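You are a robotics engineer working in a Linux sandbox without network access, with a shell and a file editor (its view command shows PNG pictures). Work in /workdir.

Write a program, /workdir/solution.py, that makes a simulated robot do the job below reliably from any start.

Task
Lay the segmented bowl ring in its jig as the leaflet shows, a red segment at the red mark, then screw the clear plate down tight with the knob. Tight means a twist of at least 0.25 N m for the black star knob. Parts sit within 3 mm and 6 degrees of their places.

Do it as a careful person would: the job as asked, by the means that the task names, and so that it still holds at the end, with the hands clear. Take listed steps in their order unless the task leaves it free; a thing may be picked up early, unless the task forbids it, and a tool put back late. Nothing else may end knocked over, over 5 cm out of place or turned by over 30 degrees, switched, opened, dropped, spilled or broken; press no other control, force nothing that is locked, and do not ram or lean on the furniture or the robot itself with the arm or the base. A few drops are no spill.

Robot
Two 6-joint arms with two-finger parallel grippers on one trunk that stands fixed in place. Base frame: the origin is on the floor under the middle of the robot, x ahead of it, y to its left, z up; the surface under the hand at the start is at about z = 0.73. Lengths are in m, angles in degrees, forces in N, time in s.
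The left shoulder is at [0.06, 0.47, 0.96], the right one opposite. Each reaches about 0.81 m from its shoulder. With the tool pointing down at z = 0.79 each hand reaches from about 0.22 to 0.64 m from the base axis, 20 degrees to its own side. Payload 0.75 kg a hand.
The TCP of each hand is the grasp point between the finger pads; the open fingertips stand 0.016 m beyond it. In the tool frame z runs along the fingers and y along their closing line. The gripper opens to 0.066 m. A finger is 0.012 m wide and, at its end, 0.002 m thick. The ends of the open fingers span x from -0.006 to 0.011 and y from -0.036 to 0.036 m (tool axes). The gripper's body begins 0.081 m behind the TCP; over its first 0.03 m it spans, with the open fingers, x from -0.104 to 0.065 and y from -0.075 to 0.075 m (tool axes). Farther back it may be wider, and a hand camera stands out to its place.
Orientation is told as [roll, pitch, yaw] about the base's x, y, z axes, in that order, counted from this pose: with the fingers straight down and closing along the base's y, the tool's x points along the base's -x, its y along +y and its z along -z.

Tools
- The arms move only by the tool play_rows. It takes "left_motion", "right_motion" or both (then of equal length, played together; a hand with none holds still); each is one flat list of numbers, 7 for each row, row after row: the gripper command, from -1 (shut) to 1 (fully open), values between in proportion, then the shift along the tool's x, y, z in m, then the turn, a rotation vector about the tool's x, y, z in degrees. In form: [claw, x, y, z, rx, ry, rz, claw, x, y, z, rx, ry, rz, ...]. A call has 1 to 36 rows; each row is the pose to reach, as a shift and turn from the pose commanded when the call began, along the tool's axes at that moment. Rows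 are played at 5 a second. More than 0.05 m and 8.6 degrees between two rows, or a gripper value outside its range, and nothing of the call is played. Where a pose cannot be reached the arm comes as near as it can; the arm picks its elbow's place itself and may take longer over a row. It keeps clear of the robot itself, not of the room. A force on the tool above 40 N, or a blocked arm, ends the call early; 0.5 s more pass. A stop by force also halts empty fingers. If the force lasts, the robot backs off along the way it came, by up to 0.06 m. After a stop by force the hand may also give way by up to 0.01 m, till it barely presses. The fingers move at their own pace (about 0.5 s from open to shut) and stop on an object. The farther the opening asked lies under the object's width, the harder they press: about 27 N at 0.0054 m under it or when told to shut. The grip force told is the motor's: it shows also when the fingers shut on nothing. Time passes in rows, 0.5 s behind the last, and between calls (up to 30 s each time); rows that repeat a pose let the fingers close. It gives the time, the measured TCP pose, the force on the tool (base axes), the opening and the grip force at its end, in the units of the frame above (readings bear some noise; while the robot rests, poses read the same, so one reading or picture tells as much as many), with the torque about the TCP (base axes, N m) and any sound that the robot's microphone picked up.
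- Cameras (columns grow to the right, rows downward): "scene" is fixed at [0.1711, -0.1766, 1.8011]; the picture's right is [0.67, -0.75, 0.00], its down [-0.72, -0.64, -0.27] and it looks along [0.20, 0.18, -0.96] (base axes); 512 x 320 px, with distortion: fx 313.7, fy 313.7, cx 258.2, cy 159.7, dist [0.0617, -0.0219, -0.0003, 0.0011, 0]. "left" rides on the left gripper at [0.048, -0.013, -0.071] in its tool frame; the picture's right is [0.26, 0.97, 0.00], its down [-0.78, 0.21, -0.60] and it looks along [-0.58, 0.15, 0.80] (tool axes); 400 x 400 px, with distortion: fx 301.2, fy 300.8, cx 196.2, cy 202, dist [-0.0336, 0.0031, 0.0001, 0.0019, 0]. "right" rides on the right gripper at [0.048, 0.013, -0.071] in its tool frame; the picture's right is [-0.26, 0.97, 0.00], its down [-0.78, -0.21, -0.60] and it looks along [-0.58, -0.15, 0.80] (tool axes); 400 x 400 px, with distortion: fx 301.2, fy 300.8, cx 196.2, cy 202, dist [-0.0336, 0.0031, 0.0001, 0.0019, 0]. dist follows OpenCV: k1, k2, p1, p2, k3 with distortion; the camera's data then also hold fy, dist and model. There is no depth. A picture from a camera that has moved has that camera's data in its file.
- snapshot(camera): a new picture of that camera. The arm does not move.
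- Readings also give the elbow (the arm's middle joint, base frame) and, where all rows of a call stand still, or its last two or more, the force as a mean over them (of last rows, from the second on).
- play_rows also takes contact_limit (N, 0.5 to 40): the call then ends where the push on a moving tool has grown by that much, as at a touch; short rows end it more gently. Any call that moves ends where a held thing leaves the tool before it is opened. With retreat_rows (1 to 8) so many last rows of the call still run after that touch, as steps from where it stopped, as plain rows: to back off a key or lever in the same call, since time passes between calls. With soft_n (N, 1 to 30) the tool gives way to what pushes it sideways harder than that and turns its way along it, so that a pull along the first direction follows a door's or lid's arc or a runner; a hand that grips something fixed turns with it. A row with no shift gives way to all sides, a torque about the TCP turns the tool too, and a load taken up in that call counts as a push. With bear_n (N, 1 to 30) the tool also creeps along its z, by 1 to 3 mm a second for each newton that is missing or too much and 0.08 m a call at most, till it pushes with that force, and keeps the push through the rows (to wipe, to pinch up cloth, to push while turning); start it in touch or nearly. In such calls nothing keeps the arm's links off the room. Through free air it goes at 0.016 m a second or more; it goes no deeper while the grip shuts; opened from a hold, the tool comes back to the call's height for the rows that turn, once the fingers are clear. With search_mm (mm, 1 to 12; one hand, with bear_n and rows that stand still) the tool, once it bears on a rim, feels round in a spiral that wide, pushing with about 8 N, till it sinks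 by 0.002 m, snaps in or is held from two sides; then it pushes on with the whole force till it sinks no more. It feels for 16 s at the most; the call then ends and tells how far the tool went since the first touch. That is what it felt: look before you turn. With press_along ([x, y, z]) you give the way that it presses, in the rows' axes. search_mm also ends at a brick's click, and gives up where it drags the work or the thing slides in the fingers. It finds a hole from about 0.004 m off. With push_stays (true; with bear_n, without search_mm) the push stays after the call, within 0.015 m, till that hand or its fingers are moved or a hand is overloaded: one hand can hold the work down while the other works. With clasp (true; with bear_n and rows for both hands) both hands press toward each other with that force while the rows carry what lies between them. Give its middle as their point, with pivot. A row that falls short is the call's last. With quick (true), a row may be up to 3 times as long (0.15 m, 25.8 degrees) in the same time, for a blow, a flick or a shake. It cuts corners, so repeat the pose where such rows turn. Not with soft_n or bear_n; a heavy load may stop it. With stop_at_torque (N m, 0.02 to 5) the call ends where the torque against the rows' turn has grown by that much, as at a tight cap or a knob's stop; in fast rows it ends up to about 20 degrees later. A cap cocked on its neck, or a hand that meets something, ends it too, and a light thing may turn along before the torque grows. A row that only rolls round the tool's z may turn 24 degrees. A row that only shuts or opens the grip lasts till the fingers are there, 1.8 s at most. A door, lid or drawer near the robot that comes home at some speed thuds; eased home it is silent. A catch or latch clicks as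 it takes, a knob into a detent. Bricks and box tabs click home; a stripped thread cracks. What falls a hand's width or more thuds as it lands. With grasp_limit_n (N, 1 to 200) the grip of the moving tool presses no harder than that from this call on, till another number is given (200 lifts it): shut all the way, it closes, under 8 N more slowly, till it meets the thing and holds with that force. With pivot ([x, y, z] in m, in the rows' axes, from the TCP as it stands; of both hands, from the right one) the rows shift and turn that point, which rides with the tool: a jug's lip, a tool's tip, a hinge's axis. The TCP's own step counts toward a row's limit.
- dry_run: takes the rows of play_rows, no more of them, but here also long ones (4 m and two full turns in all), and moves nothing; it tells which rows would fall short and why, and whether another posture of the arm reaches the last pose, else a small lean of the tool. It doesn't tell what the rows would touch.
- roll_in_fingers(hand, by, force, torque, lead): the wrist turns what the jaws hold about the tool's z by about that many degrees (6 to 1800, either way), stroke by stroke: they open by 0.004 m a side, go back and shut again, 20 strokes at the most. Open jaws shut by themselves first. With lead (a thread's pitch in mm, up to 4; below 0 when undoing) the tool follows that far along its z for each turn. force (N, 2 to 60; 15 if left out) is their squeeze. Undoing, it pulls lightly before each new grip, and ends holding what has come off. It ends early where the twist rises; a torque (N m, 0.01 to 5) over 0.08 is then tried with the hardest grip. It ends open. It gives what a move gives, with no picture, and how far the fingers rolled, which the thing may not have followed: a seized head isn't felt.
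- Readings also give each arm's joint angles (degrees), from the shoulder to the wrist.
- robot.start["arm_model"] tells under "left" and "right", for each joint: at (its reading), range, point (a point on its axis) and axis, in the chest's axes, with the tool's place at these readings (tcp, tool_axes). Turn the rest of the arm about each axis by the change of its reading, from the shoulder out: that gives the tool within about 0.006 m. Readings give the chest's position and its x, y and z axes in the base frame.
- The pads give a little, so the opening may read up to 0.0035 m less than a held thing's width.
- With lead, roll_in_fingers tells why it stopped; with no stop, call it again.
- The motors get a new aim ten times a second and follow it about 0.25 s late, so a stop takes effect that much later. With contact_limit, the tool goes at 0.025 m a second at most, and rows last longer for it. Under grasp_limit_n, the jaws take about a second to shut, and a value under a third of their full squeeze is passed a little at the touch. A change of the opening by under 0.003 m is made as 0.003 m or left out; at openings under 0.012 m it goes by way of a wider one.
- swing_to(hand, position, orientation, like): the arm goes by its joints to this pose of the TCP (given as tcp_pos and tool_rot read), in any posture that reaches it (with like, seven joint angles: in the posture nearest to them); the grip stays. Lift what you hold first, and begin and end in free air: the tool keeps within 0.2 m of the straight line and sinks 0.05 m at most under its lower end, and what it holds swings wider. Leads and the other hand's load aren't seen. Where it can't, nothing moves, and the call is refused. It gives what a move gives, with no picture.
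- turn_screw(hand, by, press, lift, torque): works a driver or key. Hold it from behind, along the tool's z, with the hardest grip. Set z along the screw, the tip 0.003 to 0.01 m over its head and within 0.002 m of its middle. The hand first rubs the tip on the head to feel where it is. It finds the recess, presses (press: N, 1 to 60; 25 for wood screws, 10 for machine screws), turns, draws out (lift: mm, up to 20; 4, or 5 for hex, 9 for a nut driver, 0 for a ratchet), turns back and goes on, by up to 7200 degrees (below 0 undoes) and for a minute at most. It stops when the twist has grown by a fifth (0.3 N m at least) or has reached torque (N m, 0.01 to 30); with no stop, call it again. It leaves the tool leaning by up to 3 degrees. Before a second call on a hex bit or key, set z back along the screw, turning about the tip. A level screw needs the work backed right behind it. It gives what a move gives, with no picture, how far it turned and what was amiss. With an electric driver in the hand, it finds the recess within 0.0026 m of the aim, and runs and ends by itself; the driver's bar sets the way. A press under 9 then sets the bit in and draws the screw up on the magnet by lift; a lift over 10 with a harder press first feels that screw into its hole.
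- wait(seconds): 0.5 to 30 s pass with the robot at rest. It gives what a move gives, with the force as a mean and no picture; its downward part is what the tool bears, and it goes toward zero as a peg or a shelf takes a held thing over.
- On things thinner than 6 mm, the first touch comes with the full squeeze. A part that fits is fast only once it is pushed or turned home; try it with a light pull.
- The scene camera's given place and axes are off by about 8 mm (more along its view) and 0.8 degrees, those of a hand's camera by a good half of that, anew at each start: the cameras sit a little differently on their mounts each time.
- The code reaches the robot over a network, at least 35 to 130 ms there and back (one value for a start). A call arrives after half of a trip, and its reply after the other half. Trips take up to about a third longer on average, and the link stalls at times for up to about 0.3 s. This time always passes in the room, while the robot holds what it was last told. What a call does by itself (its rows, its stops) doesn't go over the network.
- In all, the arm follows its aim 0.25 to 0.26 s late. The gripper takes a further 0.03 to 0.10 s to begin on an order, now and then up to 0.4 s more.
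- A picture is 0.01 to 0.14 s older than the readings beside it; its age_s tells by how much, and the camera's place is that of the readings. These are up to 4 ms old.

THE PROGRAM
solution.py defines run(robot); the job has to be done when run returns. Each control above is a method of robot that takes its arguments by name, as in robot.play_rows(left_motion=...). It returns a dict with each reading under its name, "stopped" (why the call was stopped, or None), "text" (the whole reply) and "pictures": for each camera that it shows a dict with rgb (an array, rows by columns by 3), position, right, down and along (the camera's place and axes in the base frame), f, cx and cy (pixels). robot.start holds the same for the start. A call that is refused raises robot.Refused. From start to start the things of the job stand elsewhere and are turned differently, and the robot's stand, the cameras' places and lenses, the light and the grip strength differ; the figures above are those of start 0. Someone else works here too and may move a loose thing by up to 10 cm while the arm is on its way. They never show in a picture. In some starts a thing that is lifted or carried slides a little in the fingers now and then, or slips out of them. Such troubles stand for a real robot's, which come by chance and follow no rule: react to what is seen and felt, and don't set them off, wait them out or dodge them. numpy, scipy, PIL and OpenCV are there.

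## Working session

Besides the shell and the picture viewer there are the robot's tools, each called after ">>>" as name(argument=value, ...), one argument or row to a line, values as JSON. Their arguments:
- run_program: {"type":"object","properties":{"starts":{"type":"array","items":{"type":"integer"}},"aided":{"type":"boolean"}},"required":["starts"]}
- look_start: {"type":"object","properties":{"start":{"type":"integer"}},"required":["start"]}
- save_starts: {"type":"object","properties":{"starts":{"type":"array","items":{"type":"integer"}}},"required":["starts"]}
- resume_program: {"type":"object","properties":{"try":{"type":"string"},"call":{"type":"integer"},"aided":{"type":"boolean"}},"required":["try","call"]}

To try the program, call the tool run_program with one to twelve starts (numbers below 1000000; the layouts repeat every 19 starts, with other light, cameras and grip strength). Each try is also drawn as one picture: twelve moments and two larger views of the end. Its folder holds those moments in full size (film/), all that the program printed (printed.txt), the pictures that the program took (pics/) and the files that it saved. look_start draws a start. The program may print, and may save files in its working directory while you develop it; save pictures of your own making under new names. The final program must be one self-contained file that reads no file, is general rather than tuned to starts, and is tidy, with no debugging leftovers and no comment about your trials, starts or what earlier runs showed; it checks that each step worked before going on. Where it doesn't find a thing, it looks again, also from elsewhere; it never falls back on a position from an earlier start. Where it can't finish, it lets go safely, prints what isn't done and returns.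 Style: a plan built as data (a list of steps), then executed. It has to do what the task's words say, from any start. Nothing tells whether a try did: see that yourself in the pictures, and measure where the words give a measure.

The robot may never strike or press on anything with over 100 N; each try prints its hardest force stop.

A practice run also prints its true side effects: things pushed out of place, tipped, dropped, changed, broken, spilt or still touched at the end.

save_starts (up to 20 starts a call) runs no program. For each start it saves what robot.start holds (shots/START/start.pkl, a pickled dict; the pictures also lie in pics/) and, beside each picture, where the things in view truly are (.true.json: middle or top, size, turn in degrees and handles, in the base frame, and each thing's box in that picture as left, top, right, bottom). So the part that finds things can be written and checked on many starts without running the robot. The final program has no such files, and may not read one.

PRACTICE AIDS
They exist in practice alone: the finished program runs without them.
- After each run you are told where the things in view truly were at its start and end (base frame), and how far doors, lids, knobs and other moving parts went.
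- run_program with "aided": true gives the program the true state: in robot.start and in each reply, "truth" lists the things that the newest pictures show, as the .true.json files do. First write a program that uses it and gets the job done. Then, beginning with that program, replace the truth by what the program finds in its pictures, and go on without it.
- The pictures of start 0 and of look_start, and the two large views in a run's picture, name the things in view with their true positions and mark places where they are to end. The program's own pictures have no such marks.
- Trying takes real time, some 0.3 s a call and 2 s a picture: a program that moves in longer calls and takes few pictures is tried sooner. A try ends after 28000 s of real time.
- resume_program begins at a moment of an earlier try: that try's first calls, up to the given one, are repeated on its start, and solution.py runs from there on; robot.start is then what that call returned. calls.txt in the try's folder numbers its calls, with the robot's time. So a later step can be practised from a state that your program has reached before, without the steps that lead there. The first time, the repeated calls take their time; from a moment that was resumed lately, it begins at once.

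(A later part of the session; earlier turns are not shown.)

View /workdir/dev/a.png

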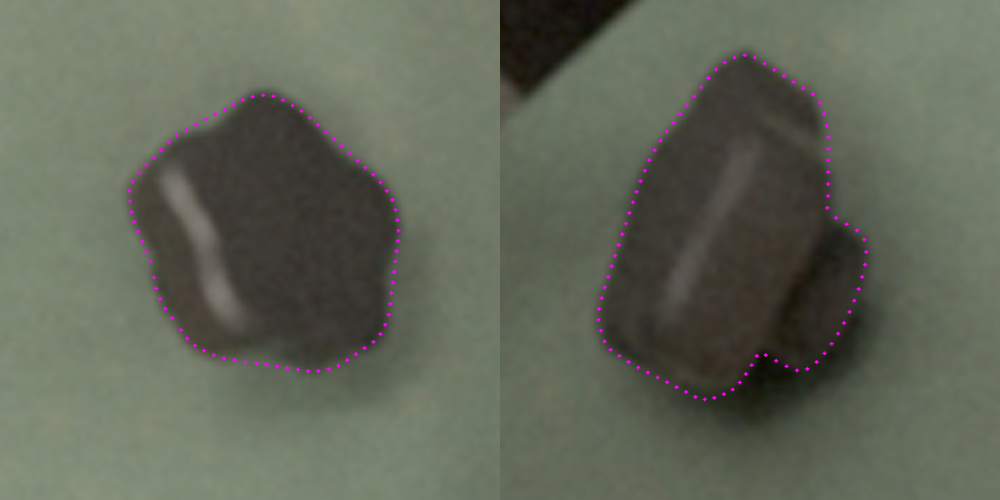

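```bash
cd /workdir && wc -l src/*.py && cat src/10_geometry.py src/20_vision.py
```

```text
  218 src/10_geometry.py
  411 src/20_vision.py
   95 src/30_kinematics.py
  158 src/40_bench.py
  214 src/50_arm.py
  222 src/60_planning.py
  458 src/70_job.py
 1776 total
"""Lay the segmented ring in its jig and clamp it with the clear plate and the star knob.

All places are kept in the jig's frame: origin on the bench under the stud, z up, the red
mark on -x. Each arm is calibrated against the jig with its own camera. Poses are 4x4
matrices, lengths metres and angles radians.
"""
from contextlib import suppress
from copy import copy
from dataclasses import dataclass, field
from functools import cache, partial
from itertools import chain, combinations, cycle, groupby, islice, product

import cv2
import numpy as np
from scipy.linalg import null_space
from scipy.ndimage import gaussian_filter1d, maximum_filter, maximum_filter1d, minimum_filter1d
from scipy.optimize import least_squares
from scipy.spatial import ConvexHull
from scipy.spatial.transform import Rotation

DEG = np.pi / 180
MM = 0.001
UP = np.array([0.0, 0.0, 1.0])

# The kit.
BENCH_Z = 0.73
BOARD_HALF, BOARD_TOP, RIM_TOP = 104.7 * MM, 15 * MM, 21 * MM
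DISC, RIM_INNER, RIM_OUTER, CHAMFER = 48.5 * MM, 75.5 * MM, 85.1 * MM, 1.5 * MM
MARK = np.array([[-86.5, 0, 15], [-102, 10.5, 15], [-102, -10.5, 15]]) * MM
STUD_RADIUS, STUD_TOP = 4 * MM, 71.3 * MM
SEG_LONG, SEG_SHORT, SEG_WIDTH, SEG_HEIGHT = 39.7 * MM, 25.8 * MM, 26 * MM, 22 * MM
RING_RADIUS, RING_TOP = (DISC + RIM_INNER) / 2, BOARD_TOP + SEG_HEIGHT
PLATE_RADIUS, SHEET, HUB_RADIUS, HUB_TOP = 76.5 * MM, 4 * MM, 19 * MM, 24 * MM
KNOB_RADIUS, KNOB_LOBE, KNOB_HEIGHT, BOSS_RADIUS, BOSS_HEIGHT = 18.9 * MM, 1.85 * MM, 24 * MM, 9.5 * MM, 10 * MM
KNOB_START, KNOB_END, PITCH = STUD_TOP - 3.3 * MM, RING_TOP + HUB_TOP, 1.25 * MM
KIT = ["red"] * 3 + ["dark"] * 3 + ["pale"] * 6 + ["plate", "knob"]
TIGHT = 0.45  # N m; the task asks for 0.25 at least


class Trouble(Exception):
    """A step did not work out."""


class Stopped(Trouble):
    """The robot ended a motion early."""


# ---------------------------------------------------------------- geometry

def pose(rotation=None, position=(0, 0, 0)):
    out = np.eye(4)
    if rotation is not None:
        out[:3, :3] = rotation
    out[:3, 3] = position
    return out


def shift(x, y, z):
    return pose(position=(x, y, z))


def turn(axis, angle):
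    """Rotation about the x, y or z axis (0, 1 or 2)."""
    i, j = (axis + 1) % 3, (axis + 2) % 3
    out = np.eye(4)
    out[i, i] = out[j, j] = np.cos(angle)
    out[j, i] = np.sin(angle)
    out[i, j] = -out[j, i]
    return out


def inverse(frame):
    return pose(frame[:3, :3].T, -frame[:3, :3].T @ frame[:3, 3])


def carry(frame, points):
    return np.asarray(points) @ frame[:3, :3].T + frame[:3, 3]


def nudged(frame, step):
    """The frame turned about its origin by step[:3] and shifted by step[3:], in outer axes."""
    return pose(cv2.Rodrigues(np.array(step[:3], float))[0] @ frame[:3, :3], frame[:3, 3] + step[3:])


def gap(target, frame):
    """The step that nudges frame onto target."""
    spin = Rotation.from_matrix(target[:3, :3] @ frame[:3, :3].T).as_rotvec()
    return np.r_[spin, target[:3, 3] - frame[:3, 3]]


def raised(frame, height):
    return shift(0, 0, height) @ frame


def heading(frame):
    return np.arctan2(frame[1, 0], frame[0, 0])


def wrap(angle, period=2 * np.pi):
    return (angle + period / 2) % period - period / 2


def unit(vectors):
    return vectors / (np.linalg.norm(vectors, axis=-1, keepdims=True) + 1e-12)


def spread(angle, length):
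    """Covariance of a step, from its deviations in angle and in length (one or three each)."""
    return np.diag(np.r_[np.broadcast_to(angle, 3), np.broadcast_to(length, 3)] ** 2)


def polygon(apothem, z, sides=12):
    angles = (np.arange(sides) - 0.5) * 2 * np.pi / sides
    radius = apothem / np.cos(np.pi / sides)
    return np.c_[radius * np.cos(angles), radius * np.sin(angles), np.full(sides, z)]


def star(radius, lobe, z, count):
    """Points round a circle, or round five lobes that stand out from it."""
    angles = np.arange(count) * 2 * np.pi / count
    radii = radius + lobe * np.cos(5 * angles)
    return np.c_[radii * np.cos(angles), radii * np.sin(angles), np.full(count, z)]


def along(lines, count, margin=0.12):
    """Points and unit tangents spread over straight lines, given as pairs of ends."""
    lines = np.asarray(lines, float).reshape(-1, 2, 3)
    share = np.linspace(margin, 1 - margin, count)[None, :, None]
    points = lines[:, :1] * (1 - share) + lines[:, 1:] * share
    return points.reshape(-1, 3), np.repeat(unit(lines[:, 1] - lines[:, 0]), count, axis=0)


def loop(corners):
    return np.stack([corners, np.roll(corners, -1, axis=0)], axis=1)


def cloud(corners, pitch):
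    """Points spread along all lines between the corners of a body."""
    lines = corners[np.array(list(combinations(range(len(corners)), 2)))]
    points = along(lines, int(np.ptp(corners, axis=0).max() / pitch) + 2, 0)[0]
    return points[np.unique(np.round(points / (pitch / 2)), axis=0, return_index=True)[1]]


class Solid:
    """A convex body, for telling what is hidden and what would collide."""

    def __init__(self, corners, planes=None):
        self.corners = np.asarray(corners, float)
        self.planes = np.unique(ConvexHull(self.corners).equations.round(7), axis=0) if planes is None else planes

    def at(self, frame):
        normals = self.planes[:, :3] @ frame[:3, :3].T
        return Solid(carry(frame, self.corners), np.c_[normals, self.planes[:, 3] - normals @ frame[:3, 3]])

    def distance(self, points):
        return (points @ self.planes[:, :3].T + self.planes[:, 3]).max(axis=-1)

    def hides(self, eye, points, margin):
        """Which lines of sight from eye to points pass through the body, grown by margin."""
        outside = self.planes[:, :3] @ eye + self.planes[:, 3] - margin
        rate = (points - eye) @ self.planes[:, :3].T
        crossing = -outside / np.where(abs(rate) < 1e-12, 1e-12, rate)
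        enter = np.where(rate < 0, crossing, 0).max(axis=1)
        leave = np.where(rate >= 0, crossing, 1).min(axis=1)
        return np.maximum(enter, 0) < np.minimum(leave, 1)

    def silhouette(self, eye, count):
        """Points spread evenly round the body's outline as seen from eye."""
        rays = self.corners - eye
        flat = rays @ null_space(eye[None]) / (rays @ eye)[:, None]
        ring = ConvexHull(flat).vertices
        ring = np.r_[ring, ring[0]]
        run = np.r_[0, np.cumsum(np.linalg.norm(np.diff(flat[ring], axis=0), axis=1))]
        return np.stack([np.interp(np.arange(count) * run[-1] / count, run, axis) for axis in self.corners[ring].T], axis=1)


def prism(apothem, low, high, sides=12):
    return Solid(np.r_[polygon(apothem, low, sides), polygon(apothem, high, sides)])


def block(xs, ys, zs):
    return Solid(np.array(list(product(xs, ys, zs))) * MM)


# A segment's frame is at its middle, with y toward its short face.
TRAPEZOID = np.array([[-SEG_LONG, -SEG_WIDTH], [SEG_LONG, -SEG_WIDTH],
                      [SEG_SHORT, SEG_WIDTH], [-SEG_SHORT, SEG_WIDTH]]) / 2
SEGMENT = Solid([[*corner, z * SEG_HEIGHT / 2] for z in (-1, 1) for corner in TRAPEZOID])
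SEGMENT_FACES = [(3, 2, 1, 0), (4, 5, 6, 7), (0, 1, 5, 4), (1, 2, 6, 5), (2, 3, 7, 6), (3, 0, 4, 7)]
BOARD = prism(BOARD_HALF, 0, BOARD_TOP, 4)
RIM = prism(RIM_OUTER, 0, RIM_TOP)
STUD = prism(STUD_RADIUS, RIM_TOP, STUD_TOP, 8)
SEGMENT_LINES = np.concatenate([loop(SEGMENT.corners[list(face)]) for face in SEGMENT_FACES])
JIG_LINES = np.concatenate([loop(polygon(*outline)) for outline in [
    (DISC - CHAMFER, RIM_TOP), (DISC, BOARD_TOP), (RIM_INNER, BOARD_TOP), (RIM_INNER + CHAMFER, RIM_TOP),
    (RIM_OUTER, RIM_TOP), (RIM_OUTER, BOARD_TOP), (BOARD_HALF, BOARD_TOP, 4), (BOARD_HALF, 0, 4)]])

# The frames of plate and knob are in the middle of their undersides; a lobe of the knob lies on x.
PLATE = [prism(PLATE_RADIUS, 0, SHEET, 24), prism(HUB_RADIUS, 0, HUB_TOP, 16)]
KNOB = [prism(BOSS_RADIUS, 0, BOSS_HEIGHT, 20),
        Solid(np.concatenate([star(KNOB_RADIUS - bevel, KNOB_LOBE, z + side * (2 * MM - bevel), 30)
                              for z, side in ((BOSS_HEIGHT, 1), (KNOB_HEIGHT, -1)) for bevel in (0, 2 * MM)]))]

# One finger in the tool's frame, with y counted outward from the face that grips.
FINGER = np.array([[-1.4, 0.2, 16.1], [8.1, 0.2, 16.1], [8.1, 2.2, 16.1], [-1.4, 2.2, 16.1],
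                   [-24.6, 6.5, -46], [20.6, 6.5, -46], [20.6, 29.5, -46], [-24.6, 29.5, -46]]) * MM
KNUCKLE = block((-24, 21), (6.5, 29), (-62, -38)).corners
FINGERTIP = np.array([3.3, 0, 16]) * MM


def both_fingers(points, opening):
    return [(points + [0, opening / 2, 0]) * [1, side, 1] for side in (-1, 1)]


def slot_pose(slot):
    """Where the segment of a slot belongs; slots count from the red mark."""
    return turn(2, np.pi + slot * 30 * DEG) @ shift(RING_RADIUS, 0, BOARD_TOP + SEG_HEIGHT / 2) @ turn(2, np.pi / 2)


# ---------------------------------------------------------------- pictures

def camera_pose(picture):
    axes = np.array([picture["right"], picture["down"], picture["along"]], float).T
    return pose(Rotation.from_matrix(axes).as_matrix(), picture["position"])


class View:
    """A picture with its lens, its camera's pose and the fingers that stand in it."""

    def __init__(self, picture, frame, bench_hue=None):
        self.picture, self.rgb = picture, np.asarray(picture["rgb"], np.float32)
        self.focal = np.array([picture["f"], picture.get("fy", picture["f"])])
        self.middle = np.array([picture["cx"], picture["cy"]])
        self.lens = np.array(picture.get("dist", np.zeros(5)), float)
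        self.frame, self.bench_hue = frame, bench_hue
        self.covered = np.zeros(self.rgb.shape[:2], np.uint8)

    @property
    def eye(self):
        return self.frame[:3, 3]

    def project(self, points):
        local = (np.asarray(points) - self.eye) @ self.frame[:3, :3]
        depth = np.maximum(local[..., 2], 2 * MM)
        x, y = local[..., 0] / depth, local[..., 1] / depth
        k1, k2, p1, p2, k3 = self.lens
        r2 = np.minimum(x * x + y * y, 1.5)
        radial = 1 + r2 * (k1 + r2 * (k2 + r2 * k3))
        return np.stack([x * radial + 2 * p1 * x * y + p2 * (r2 + 2 * x * x),
                         y * radial + 2 * p2 * x * y + p1 * (r2 + 2 * y * y)], -1) * self.focal + self.middle

    def apart(self, point, other):
        """How far other lies beside the line of sight to point."""
        return np.linalg.norm(np.cross(other - point, unit(self.eye - point)))

    def outline(self, corners):
        """The pixels that a convex body covers."""
        mask = np.zeros_like(self.covered)
        pixels = np.clip(self.project(corners), -5000, 5000)
        cv2.fillConvexPoly(mask, cv2.convexHull(np.round(pixels).astype(np.int32)), 1)
        return mask

    def cover_fingers(self, tool, opening, margin):
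        for corners in both_fingers(FINGER, opening) + both_fingers(KNUCKLE, opening):
            self.covered |= self.outline(carry(tool, corners))
        self.covered = cv2.dilate(self.covered, cv2.getStructuringElement(cv2.MORPH_ELLIPSE, (2 * margin + 1,) * 2))

    def without(self, lines):
        """A copy in which straight lines, given as pairs of ends, are covered."""
        view, pixels = copy(self), self.project(along(lines, 9, 0)[0]).reshape(len(lines), -1, 2)
        view.covered = cv2.polylines(self.covered.copy(), np.clip(pixels, -5000, 5000).round().astype(np.int32), False, 1,
                                     round(3 * MM * self.focal[0] / self.eye[2]))
        return view

    def shows(self, points, blockers=()):
        """Which points lie in the picture and behind neither a finger nor a blocker."""
        pixels = np.round(self.project(points)).astype(int)
        limit = np.array(self.covered.shape[::-1]) - 4
        seen = ((pixels >= 3) & (pixels <= limit)).all(axis=-1) & ((points - self.eye) @ self.frame[:3, 2] > 0.02)
        pixels = np.clip(pixels, 0, limit)
        seen &= self.covered[pixels[..., 1], pixels[..., 0]] == 0
        for solid in blockers:
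            seen &= ~solid.hides(self.eye, points, 0.7 * MM)
        return seen

    def sample(self, pixels):
        pixels = np.clip(pixels, -10, 5000).astype(np.float32)
        return cv2.remap(self.rgb, pixels[..., 0], pixels[..., 1], cv2.INTER_LINEAR, borderMode=cv2.BORDER_REPLICATE)

    def colour(self, points, blockers=()):
        """Median colour at those of the points that show, or None."""
        points = points[self.shows(points, blockers)]
        return np.median(self.sample(self.project(points)[None])[0], axis=0) if len(points) >= 4 else None

    def from_above(self, centre, half, z, step):
        """The picture laid on a level plane: grid points, their colours, and which of them show."""
        ticks = np.arange(-half, half + step / 2, step)
        grid = np.stack(np.broadcast_arrays(centre[0] + ticks[:, None], centre[1] + ticks, z), -1)
        return grid, self.sample(self.project(grid)), self.shows(grid)


def warmth(colour):
    return np.log((colour[..., 0] + 4) / (colour[..., 1] + 4))


def contrast(slope, colour):
    """Strength of a colour step: against the local brightness, with changes of hue counted extra."""
    hue = slope - colour * (slope.sum(-1, keepdims=True) / (colour.sum(-1, keepdims=True) + 1))
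    return (np.linalg.norm(slope, axis=-1) + 2 * np.linalg.norm(hue, axis=-1)) / (colour.mean(-1) + 30)


def find_edges(view, points, tangents, falls, reach):
    """Look across each projected edge point for a colour step.

    falls gives for each point the colour weights that drop toward the edge's right hand side,
    seen along its tangent; zeros accept any step. Returns pixels, normals and which were found.
    """
    pixels = view.project(points)
    lengthwise = unit(view.project(points + tangents * 0.2 * MM) - pixels)
    normals = np.c_[-lengthwise[:, 1], lengthwise[:, 0]]
    offsets = np.arange(-reach - 2.5, reach + 2.6, 0.5)
    line = pixels[:, None] + normals[:, None] * offsets[:, None]
    profile = sum(view.sample(line + lengthwise[:, None] * k) for k in (-2, -1, 0, 1, 2)) / 5
    slope = gaussian_filter1d(profile, 1.7, axis=1, order=1, mode="nearest") * 4
    signed = -2 * np.einsum("nsc,nc->ns", slope, falls) / (profile.mean(axis=(1, 2))[:, None] + 30)
    level = gaussian_filter1d(profile, 6, axis=1, mode="nearest")
    strength = np.where(falls.any(axis=1)[:, None], signed, contrast(slope, level))[:, 4:-4]
    offsets = offsets[4:-4]
    peaks = (strength[:, 1:-1] >= strength[:, :-2]) & (strength[:, 1:-1] > strength[:, 2:]) & (strength[:, 1:-1] > 0.11)
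    merit = np.sqrt(np.maximum(strength[:, 1:-1], 0)) * np.exp(-0.5 * (offsets[1:-1] / reach) ** 2) * peaks
    best = merit.argmax(axis=1) + 1
    before, top, after = (strength[np.arange(len(points)), best + k] for k in (-1, 0, 1))
    fine = np.clip(0.5 * (before - after) / np.minimum(before - 2 * top + after, -1e-9), -1, 1)
    return pixels + normals * (offsets[best] + 0.5 * fine)[:, None], normals, peaks.any(axis=1)


@dataclass
class Fit:
    frame: np.ndarray
    covariance: np.ndarray
    hits: int
    share: float

    def merit(self):
        return self.hits * (self.share - 0.5)


def fit_body(view, edges_of, guess, prior, reaches, blockers=()):
    """Pose of a known body from its edges in a picture, starting from a guess with covariance prior.

    edges_of(eye) gives points, tangents and falls, all in the body's frame.
    """
    frame, stiffness = guess, np.linalg.inv(prior)
    for reach in reaches:
        local, tangents, falls = edges_of(carry(inverse(frame), view.eye))
        seen = view.shows(carry(frame, local), blockers)
        if seen.sum() < 8:
            return Fit(guess, prior, 0, 0.0)
        pixels, normals, found = find_edges(view, carry(frame, local[seen]), tangents[seen] @ frame[:3, :3].T,
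                                            falls[seen], reach)
        local, pixels, normals = local[seen][found], pixels[found], normals[found]
        for scale in (reach / 2, reach / 3, reach / 4, reach / 4):
            points = carry(frame, local)
            projected = view.project(points)
            misses = ((pixels - projected) * normals).sum(axis=1)
            rates = np.stack([((view.project(points + axis * 1e-5) - projected) * normals).sum(axis=1) / 1e-5
                              for axis in np.eye(3)], axis=1)
            jacobian = np.c_[np.cross(points - frame[:3, 3], rates), rates]
            weights = 1 / (1 + (misses / scale) ** 2) ** 2 / (2 * scale) ** 2
            information = jacobian.T * weights @ jacobian + stiffness
            pull = jacobian.T @ (weights * misses) + stiffness @ gap(guess, frame)
            frame = nudged(frame, np.linalg.solve(information, pull))
    hits = int((abs(misses) < max(0.9, 0.55 * MM * view.focal[0] / np.linalg.norm(frame[:3, 3] - view.eye))).sum())
    return Fit(frame, np.linalg.inv(information), hits, hits / seen.sum())


def edge_set(*groups):
    """Join (points, tangents, fall) groups."""
    return (np.concatenate([g[0] for g in groups]), np.concatenate([g[1] for g in groups]),
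            np.concatenate([np.tile(np.array(g[2], float), (len(g[0]), 1)) for g in groups]))


ANY, RED, GREEN, BLUE = (0, 0, 0), (1, 0, 0), (0, 1, 0), (0, 0, 1)


def jig_edges(eye):
    disc, tangents = along(loop(polygon(DISC, RIM_TOP - CHAMFER)), 6)
    sight = eye - disc
    far = (sight * np.cross(tangents, UP)).sum(axis=1) < -0.8 * sight[:, 2]
    disc[far] = along(loop(polygon(DISC - CHAMFER, RIM_TOP)), 6)[0][far]
    return edge_set((*along(loop(polygon(RIM_OUTER, RIM_TOP + 0.2 * MM)), 10), BLUE),
                    (*along(loop(polygon(BOARD_HALF, BOARD_TOP, 4)), 40, 0.03), RED),
                    (disc, tangents, BLUE), (*along(loop(MARK[::-1]), 4, 0.25), GREEN))


def facing(corners, face, eye):
    """The cosine between a face's normal and its line to the eye."""
    a, b, c = corners[list(face[:3])]
    return unit(np.cross(b - a, c - b)) @ unit(eye - a)


def segment_edges(eye, fading=1.5):
    """The outline, and the edges between faces that both show well. From afar, faces seen edge-on may fade away."""
    cosines, least = {}, np.clip(fading * (np.linalg.norm(eye) - 0.1), 0, 0.18)
    for face in SEGMENT_FACES:
        for pair in loop(face):
            cosines.setdefault(tuple(sorted(pair)), []).append(facing(SEGMENT.corners, face, eye))
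    pairs = [pair for pair, both in cosines.items() if min(both) < least < max(both) or min(both) > max(least, 0.12)]
    return edge_set((*along(SEGMENT.corners[np.array(pairs)], 13), ANY))


def curve(corners):
    return along(loop(corners), 1, 0.5)


def plate_edges(eye):
    return edge_set((*curve(star(HUB_RADIUS - 0.7 * MM, 0, HUB_TOP, 72)), ANY),
                    (*curve(star(4.6 * MM, 0, HUB_TOP, 20)[::-1]), GREEN))


def knob_edges(eye):
    """The outline of the head's top: past its bevel on the near side, at the bevel's ridge on the far side."""
    points, tangents = curve(star(KNOB_RADIUS, KNOB_LOBE, KNOB_HEIGHT - 1.5 * MM, 80))
    sight = eye - points
    far = (sight * np.cross(tangents, UP)).sum(axis=1) < -0.8 * sight[:, 2]
    points[far] = curve(star(KNOB_RADIUS - 1.2 * MM, KNOB_LOBE, KNOB_HEIGHT, 80))[0][far]
    return edge_set((points, tangents, ANY))


def knob_outline(eye):
    """The outline of the knob's boss and head together, from whatever side."""
    groups = []
    for solid, other, count in zip(KNOB, KNOB[::-1], (40, 80)):
        points, tangents = curve(solid.silhouette(eye, count))
        outer = ~other.hides(eye, 2 * points - eye, 0)
        groups.append((points[outer], tangents[outer], ANY))
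    return edge_set(*groups)


def finger_edges(opening):
    """The outline of the open fingers against whatever lies behind them."""
    def edges_of(eye):
        groups = []
        for corners, order in zip(both_fingers(FINGER, opening), (1, -1)):
            faces = [face[::order] for face in SEGMENT_FACES]
            pairs = {tuple(pair) for face in faces if facing(corners, face, eye) > 0.08 for pair in loop(face)}
            for a, b in sorted(pair for pair in pairs if pair[::-1] not in pairs and min(pair) < 4):
                groups.append((*along(corners[[b, a]], 5 if max(a, b) < 4 else 30, 0.05), GREEN))
        return edge_set(*groups)
    return edges_of


# ---------------------------------------------------------------- finding things

GLARE = 246  # a colour with more red than this is overexposed, and its hue tells nothing


def spot_jig(view, centre, half, z):
    """Rough pose of the jig from its white disc and rim and its red mark, with a score; z is the bench's height."""
    step = 2 * MM
    grid, colours, seen = view.from_above(centre, half, z + RIM_TOP, step)
    light = np.log(cv2.GaussianBlur(colours, (0, 0), 0.6) + 4)
    blueness = np.clip(2 * light[..., 2] - light[..., 0] - light[..., 1], -2, 2)
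    radius = np.hypot(*np.mgrid[-51:52, -51:52]) * step

    def ring_mean(image, inner, outer):
        ring = ((radius >= inner) & (radius < outer)).astype(np.float32)
        total, count = (cv2.filter2D(part.astype(np.float32), -1, ring, borderType=cv2.BORDER_CONSTANT)
                        for part in (image * seen, seen))
        return np.where(count > 0.35 * ring.sum(), total / np.maximum(count, 1), np.nan)

    bands = [(0.015, DISC), (DISC + 0.004, RIM_INNER - 0.002), (RIM_INNER + 0.002, RIM_OUTER + 0.001), (0.09, 0.102)]
    disc, channel, rim, board = (ring_mean(blueness + 0.5 * light[..., 2], *band) for band in bands)
    score = np.nan_to_num(np.minimum(disc, rim) - np.maximum(channel, board), nan=-1)
    peak = np.unravel_index(score.argmax(), score.shape)
    offsets = grid[..., :2] - grid[peak][:2]
    redness = cv2.GaussianBlur(warmth(colours) * seen * (colours[..., 0] > 60), (0, 0), 1.5)
    redness *= abs(np.linalg.norm(offsets, axis=-1) - 0.097) < 0.01
    mark = np.unravel_index(redness.argmax(), redness.shape)
    frame = shift(*grid[peak][:2], z) @ turn(2, np.arctan2(-offsets[mark][1], -offsets[mark][0]))
    return frame, score[peak], redness[mark] > 0.55


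def hue(colour):
    light = np.log(colour + 4)
    return light[..., ::2] - light[..., 1:2]


def bench_hue(view):
    """The bench's hue in a picture that shows much of it: that of the greenest share."""
    smooth = cv2.blur(view.rgb, (7, 7))
    colours = smooth[(view.covered == 0) & (smooth[..., 1] > 35)]
    return np.median(hue(colours[warmth(colours) <= np.percentile(warmth(colours), 25)]), axis=0)


def like_bench(view, colours):
    return (np.linalg.norm(hue(colours) - view.bench_hue, axis=-1) < 0.09) & (colours[..., 1] > 25) & (colours[..., 0] < GLARE)


def within(outline, *shares):
    """Points on copies of an outline that are scaled about its middle."""
    middle, points = outline.mean(axis=0), along(loop(outline), max(16 // len(outline), 1))[0]
    return np.concatenate([middle + (points - middle) * share for share in shares])


def tell_segment(view, top, blockers):
    """'red', 'dark' or 'pale' by the colour within the outline top, or None if that is no wood."""
    inside = view.colour(within(top, 0.3, 0.7), blockers)
    if inside is None:
        return None
    if inside[0] > GLARE and inside[2] < inside[1] - 12:
        return "pale" if inside[1] > 185 else "red"
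    red, blue = hue(inside) - view.bench_hue
    if red < 0.18 or red - blue < 0.3:
        return None
    return "red" if red + blue > 0.66 else "dark" if red + blue > 0.26 else "pale"


def tell_plate(view, top, blockers):
    hole, steel = view.colour(within(top, 0.08, 0.15), blockers), view.colour(within(top, 0.5, 0.8), blockers)
    plain = hole is not None and steel is not None and warmth(steel) - view.bench_hue[0] < 0.45
    return "plate" if plain and hole[1] < 0.7 * steel[1] else None


def tell_knob(view, top, blockers):
    inside, around = view.colour(within(top, 0.3, 0.7), blockers), view.colour(within(top, 1.5, 1.9), blockers)
    plain = inside is not None and around is not None and 0.05 < warmth(inside) - view.bench_hue[0] < 0.33
    return "knob" if plain and inside[1] < 1.1 * around[1] else None


@dataclass(eq=False)
class Model:
    """A kind of part as it rests on a level surface: its pose over the origin, and how it shows."""
    shape: list
    rest: np.ndarray
    top: np.ndarray
    period: float
    tell: object
    edges_of: object
    other_edges: tuple = ()

    @property
    def radius(self):
        return max(np.linalg.norm(solid.corners[:, :2], axis=1).max() for solid in self.shape)


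def resting_segment(rest):
    corners = carry(rest, SEGMENT.corners)
    top = max(SEGMENT_FACES, key=lambda face: corners[list(face), 2].mean())
    return Model([SEGMENT], raised(rest, -corners[:, 2].min()), SEGMENT.corners[list(top)], 360 * DEG,
                 tell_segment, segment_edges, (partial(segment_edges, fading=0),))


UPRIGHT = resting_segment(np.eye(4))
FLAT_PLATE = Model(PLATE, np.eye(4), star(HUB_RADIUS - 0.7 * MM, 0, HUB_TOP, 16), DEG, tell_plate, plate_edges)
STANDING_KNOB = Model(KNOB, np.eye(4), star(KNOB_RADIUS, KNOB_LOBE, KNOB_HEIGHT - MM, 20), 72 * DEG, tell_knob, knob_edges)
MODELS = {"red": UPRIGHT, "dark": UPRIGHT, "pale": UPRIGHT, "plate": FLAT_PLATE, "knob": STANDING_KNOB}
TOPPLED = {UPRIGHT: [resting_segment(rest) for rest in
                     (turn(0, 90 * DEG), turn(0, -90 * DEG), turn(1, 90 * DEG) @ turn(2, -15 * DEG))]}
LEVEL, ASKEW = spread((0.5 * DEG, 0.5 * DEG, 10 * DEG), (4 * MM, 4 * MM, 1.5 * MM)), spread(10 * DEG, 8 * MM)


def match_outline(view, centre, half, outline, period):
    """Places and headings where a level outline shows best, as (score, x, y, heading)."""
    step = 1.25 * MM
    grid, colours, seen = view.from_above(centre, half, outline[:, 2].mean(), step)
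    colours = cv2.GaussianBlur(colours, (0, 0), 0.8)
    level = cv2.GaussianBlur(colours, (0, 0), 2)
    slopes = np.gradient(colours, axis=(0, 1))
    inner = cv2.erode(seen.astype(np.uint8), np.ones((3, 3))) > 0
    sharp = [np.minimum(contrast(slopes[0] * np.cos(a) + slopes[1] * np.sin(a), level), 3) for a in np.arange(24) * 7.5 * DEG]
    sharp = [cv2.dilate(np.where(inner, np.clip((sharp[k] - sharp[k - 12]) / 0.2, 0, 1), 0.3).astype(np.float32),
                        np.ones((2, 2))) for k in range(24)]
    best, best_heading = np.zeros((2, *seen.shape), np.float32)
    for angle in np.arange(0, period - 1e-6, 7.5 * DEG):
        points, tangents = along(loop(carry(turn(2, angle), outline)), 20 // len(outline), 0.12 if len(outline) < 8 else 0.5)
        across = np.round(np.arctan2(-tangents[:, 0], tangents[:, 1]) / (7.5 * DEG)).astype(int) % 24
        votes = np.array([np.roll(sharp[k], -np.round(p[:2] / step).astype(int), (0, 1)) for p, k in zip(points, across)])
        sides = votes.reshape(4, -1, *seen.shape).mean(axis=1)
        score = 0.7 * sides.mean(axis=0) + 0.3 * sides.min(axis=0)
        best_heading[score > best] = angle
        best = np.maximum(best, score)
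    best += 0.02 * cv2.GaussianBlur(best, (0, 0), 1.5)
    peaks = np.argwhere((best == maximum_filter(best, 9)) & (best > 0.45) & seen)
    return sorted(((best[i, j], *grid[i, j, :2], best_heading[i, j]) for i, j in peaks), reverse=True)


def likely_poses(view, centre, half, model, floor):
    """Poses, the likeliest first, in which a part may rest as in model at the height floor."""
    rest = raised(model.rest, floor)
    return [shift(x, y, 0) @ turn(2, angle) @ rest
            for _, x, y, angle in match_outline(view, centre, half, carry(rest, model.top), model.period)[:40]]


def fit_part(view, edges_of, guess, prior, doubt, blockers):
    """As fit_body, with the edges at first looked for as far off as doubt."""
    scale = view.focal[0] / np.linalg.norm(guess[:3, 3] - view.eye)
    return fit_body(view, edges_of, guess, prior, np.maximum(np.array([doubt, 2.4 * MM, 1.6 * MM]) * scale, (4, 3, 2)), blockers)


def find_upright(view, model, guesses):
    """The parts that show upright on the bench near the guessed poses, as (fit, kind)."""
    found = []
    for guess, edges_of, doubt in product(guesses, (model.edges_of, *model.other_edges), (3 * MM, 5 * MM)):
        known = any(fit.share > 0.85 and np.linalg.norm(gap(fit.frame, guess)[3:]) < 12 * MM for fit, _ in found)
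        if not known and model.tell(view, carry(guess, model.top), [BOARD]):
            fit = fit_part(view, edges_of, guess, LEVEL, doubt, [BOARD])
            kind = model.tell(view, carry(fit.frame, model.top), [BOARD])
            if kind and fit.hits >= 38 and fit.share > 0.7:
                found.append((fit, kind))
    return found


def find_fallen(view, model, guesses, blockers, lines):
    """Fits of the parts that lie anyhow near the guessed poses. Edges that lie on the known lines prove nothing."""
    def proof(fit):
        return fit_part(rest, model.edges_of, fit.frame, spread(0.01 * DEG, 0.01 * MM), 0, blockers).hits

    rest, starts, found, dice = view.without(lines), [], [], np.random.default_rng(0)
    for fit in sorted((fit_part(view, model.edges_of, guess, ASKEW, 4 * MM, blockers) for guess in guesses), key=Fit.merit)[::-1]:
        alike = sum(view.apart(fit.frame[:3, 3], other.frame[:3, 3]) < 15 * MM for other in starts)
        starts += [fit] if fit.share > 0.5 and alike < 3 and proof(fit) > 12 else []
    for fit in starts[:10]:
        for count, step in enumerate(dice.normal(size=(90, 6)) * np.repeat((15 * DEG, 2.5 * MM), 3)):
            if fit.share < 0.95:
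                edges_of = (model.edges_of, *model.other_edges)[-(count % 2)]
                fit = max(fit, fit_part(view, edges_of, nudged(fit.frame, step), ASKEW, 4 * MM, blockers), key=Fit.merit)
        found += [fit] if fit.hits >= 38 and fit.share > 0.8 and proof(fit) > 25 else []
    return found
```

```bash
cd /workdir && cat src/40_bench.py
```

```text
# ---------------------------------------------------------------- the bench

@dataclass(eq=False)
class Thing:
    """A part of the kit.

    It is loose (upright on the bench), astray (lying anyhow), held, fitted, lost (to be looked
    for) or missing (looked for in vain).
    """
    kind: str
    frame: np.ndarray
    state: str
    failures: list = field(default_factory=list)

    @property
    def model(self):
        return MODELS[self.kind]

    @property
    def solids(self):
        return [solid.at(self.frame) for solid in self.model.shape]

    @property
    def place(self):
        return self.frame[:3, 3]

    def distance(self, other):
        return np.linalg.norm(self.place - other.place)


class Bench:
    """What is known of the bench: the parts on it, where it is bare, and how high things stand."""
    CELL, CORNER, SHAPE = 2 * MM, np.array([-0.7, -0.9]), (600, 900)
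    LEAFLET_SLOPE, LEAFLET_HEIGHT = 1.45, 0.28

    def __init__(self):
        self.things = [Thing(kind, np.eye(4), "lost") for kind in KIT]
        self.grid = np.moveaxis(np.indices(self.SHAPE), 0, -1) * self.CELL + self.CORNER
        self.bare = np.zeros(self.SHAPE, bool)

    @classmethod
    def cells(cls, points):
        index = np.clip(np.round((points[..., :2] - cls.CORNER) / cls.CELL), 0, np.array(cls.SHAPE) - 1).astype(int)
        return index[..., 0], index[..., 1]

    def having(self, *states, kind=None):
        return [thing for thing in self.things if thing.state in states and kind in (None, thing.kind)]

    def standing(self, *left_out):
        return [thing for thing in self.having("loose", "astray", "fitted") if thing not in left_out]

    def blockers(self, *left_out):
        """What hides the view; the plate's sheet does not."""
        return [thing.solids[-1] for thing in self.standing(*left_out)]

    def bell(self, centre, widths, steepness=1):
        """A weight for each cell that falls off from the centre."""
        return np.exp(-0.5 * (((self.grid - centre[:2]) / widths) ** 2).sum(axis=-1) ** steepness)

    def worktop(self):
        """How likely each cell is to bear a part, going by what the arms can reach."""
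        return self.bell((-0.02, 0), (0.18, 0.42), 2)

    def scan(self, view):
        """Note where a picture shows bare bench. Returns the cells on which a part would show well."""
        points = np.dstack([self.grid, np.zeros(self.SHAPE)])
        shown = view.shows(points) & (np.linalg.norm(points - view.eye, axis=-1) < 1.6 * view.eye[2])
        bare = shown & like_bench(view, cv2.blur(view.sample(view.project(points)), (3, 3)))
        self.bare |= cv2.morphologyEx(bare.astype(np.uint8), cv2.MORPH_OPEN, np.ones((7, 7))) > 0
        return cv2.erode(shown.astype(np.uint8), np.ones((23, 23))) > 0

    def upright_parts(self, view, centre, half, model):
        """(merit, thing) for what seems to stand upright on the bench."""
        known = [shift(*thing.place[:2], 0) @ turn(2, heading(thing.frame)) @ model.rest
                 for thing in self.having("loose") if thing.model is model]
        found = find_upright(view, model, known + likely_poses(view, centre, half, model, 0))
        return [(fit.share + 0.12, Thing(kind, fit.frame, "loose")) for fit, kind in found]

    def fallen_parts(self, view, centre, half, kind):
        """(merit, thing) for parts of a kind that show in full and lie anyhow on the bench or the jig."""
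        model, fitted = MODELS[kind], [thing for thing in self.having("fitted") if thing.model is UPRIGHT]
        blockers = [BOARD, RIM, STUD, *(thing.solids[0] for thing in fitted)]
        guesses = [thing.frame for thing in self.having("astray", kind=kind)]
        guesses += [guess for rest, floor in product([model, *TOPPLED.get(model, [])], (0, RIM_TOP, RING_TOP))
                    for guess in likely_poses(view, centre, half, rest, floor)
                    if rest.tell(view, carry(guess, rest.top), blockers) == kind]
        lines = np.concatenate([JIG_LINES, *(carry(thing.frame, SEGMENT_LINES) for thing in fitted)])
        clearance = self.terrain(2 * MM, *self.having("loose", "astray"))
        points = [cloud(solid.corners, 8 * MM) for solid in model.shape]
        return [(fit.share - 0.2 * (abs(fit.frame[2, 2]) > 0.94), Thing(kind, fit.frame, "astray"))
                for fit in find_fallen(view, model, guesses, blockers, lines)
                if view.shows(carry(fit.frame, points[-1])).mean() > 0.9 and clearance(carry(fit.frame, points[0])) < 14 * MM]

    def take_stock(self, view, centre, half, models, fallen=None):
        """Bring the parts up to date from a picture; those of the kind fallen may lie anyhow. Returns those shown."""
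        found = [item for model in models for item in self.upright_parts(view, centre, half, model)]
        found += self.fallen_parts(view, centre, half, fallen) if fallen else []
        clearance, seen, shown = self.terrain(0, *self.having("loose", "astray")), [], []
        others = [thing for thing in self.having("astray") if thing.kind != fallen]
        fitted = self.having("fitted")
        for _, new in sorted(found, key=lambda item: -item[0]):
            around = self.bare[self.cells(new.place + star(new.model.radius + 10 * MM, 0, 0, 24))]
            in_the_open = clearance(new.place[None] * [1, 1, new.state == "astray"]) > -8 * MM or around.mean() > 0.45
            beside = [view.apart(new.place, other.place) for other in seen + others]
            if in_the_open and min([1, *beside, *map(new.distance, fitted)]) > 15 * MM:
                seen.append(new)
        for thing in self.having("loose", "astray"):
            colour = view.colour(within(carry(thing.frame, thing.model.top), 0.3, 0.7))
            if any(thing.distance(new) < 20 * MM for new in seen) or colour is not None and like_bench(view, colour):
                thing.state = "lost"
        for new in sorted(seen, key=lambda new: min(map(new.distance, self.having("lost")), default=0)):
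            thing = min(self.having("lost", "missing", kind=new.kind), key=new.distance, default=new)
            thing.frame, thing.state = new.frame, new.state
            self.things += [new] if thing is new else []
            self.bare |= np.linalg.norm(self.grid - new.place[:2], axis=-1) < (new.model.radius + 8 * MM) * (new.state == "loose")
            shown.append(thing)
        return shown

    def confirm(self, view, thing):
        """Measure a thing's pose anew in a close picture. Where it does not show, it is lost."""
        upright = thing.state == "loose" and thing in self.take_stock(view, thing.place, 0.13, [thing.model])
        if not upright and thing not in self.take_stock(view, thing.place, 0.04, [thing.model], thing.kind):
            thing.state = "lost"
        return thing.state != "lost"

    def free_spots(self, near, radius, *left_out):
        """Places on bare bench with room for a thing of that radius, the nearest first.

        A wide thing may overhang the bench's front edge as long as its middle is well borne.
        """
        in_front = (np.cumsum(self.bare, axis=0) == 0) & self.bare.any(axis=0)
        borne, room = (cv2.distanceTransform(mask.astype(np.uint8), cv2.DIST_L2, 5) * self.CELL
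                       for mask in (self.bare, self.bare | in_front))
        spots = np.r_[[near[:2]], self.grid[::6, ::6].reshape(-1, 2)]
        spots = spots[((borne > 23 * MM) & (room > radius + 4 * MM))[self.cells(spots)]]
        clearance = self.terrain(max(radius + 10 * MM, 42 * MM), *left_out)
        spots = [spot for spot in spots if clearance(np.r_[spot, 0][None]) == 0]
        return sorted(spots, key=lambda spot: np.linalg.norm(spot - near[:2]))

    def leaflet(self):
        """Heights behind the last bare bench, where the leaflet leans back."""
        x, y = self.grid[:, 0, 0], self.grid[0, :, 1]
        foot = minimum_filter1d(np.where(self.bare, x[:, None], 0.07).max(axis=0), 31)
        foot = np.maximum(foot, np.where(abs(y) < BOARD_HALF + 0.04, BOARD_HALF, 0.07))
        return np.clip((x[:, None] - foot) * self.LEAFLET_SLOPE, 0, self.LEAFLET_HEIGHT) * (abs(y) < 0.36)

    def terrain(self, margin, *left_out, floor=0.0):
        """A function that tells how far points stay above everything, all grown sideways by margin."""
        heights = np.zeros(self.SHAPE, np.float32)
        solids = [BOARD, RIM, STUD, *(solid for thing in self.standing(*left_out) for solid in thing.solids)]
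        for solid in sorted(solids, key=lambda solid: solid.corners[:, 2].max()):
            corners = np.stack(self.cells(solid.corners)[::-1], -1).astype(np.int32)
            cv2.fillConvexPoly(heights, cv2.convexHull(corners), float(solid.corners[:, 2].max()))
        size = 2 * round(margin / self.CELL) + 1
        heights = cv2.dilate(np.maximum(heights, self.leaflet()).clip(floor), cv2.getStructuringElement(cv2.MORPH_ELLIPSE, (size, size)))
        return lambda points: (points[:, 2] - heights[self.cells(points)]).min()
```

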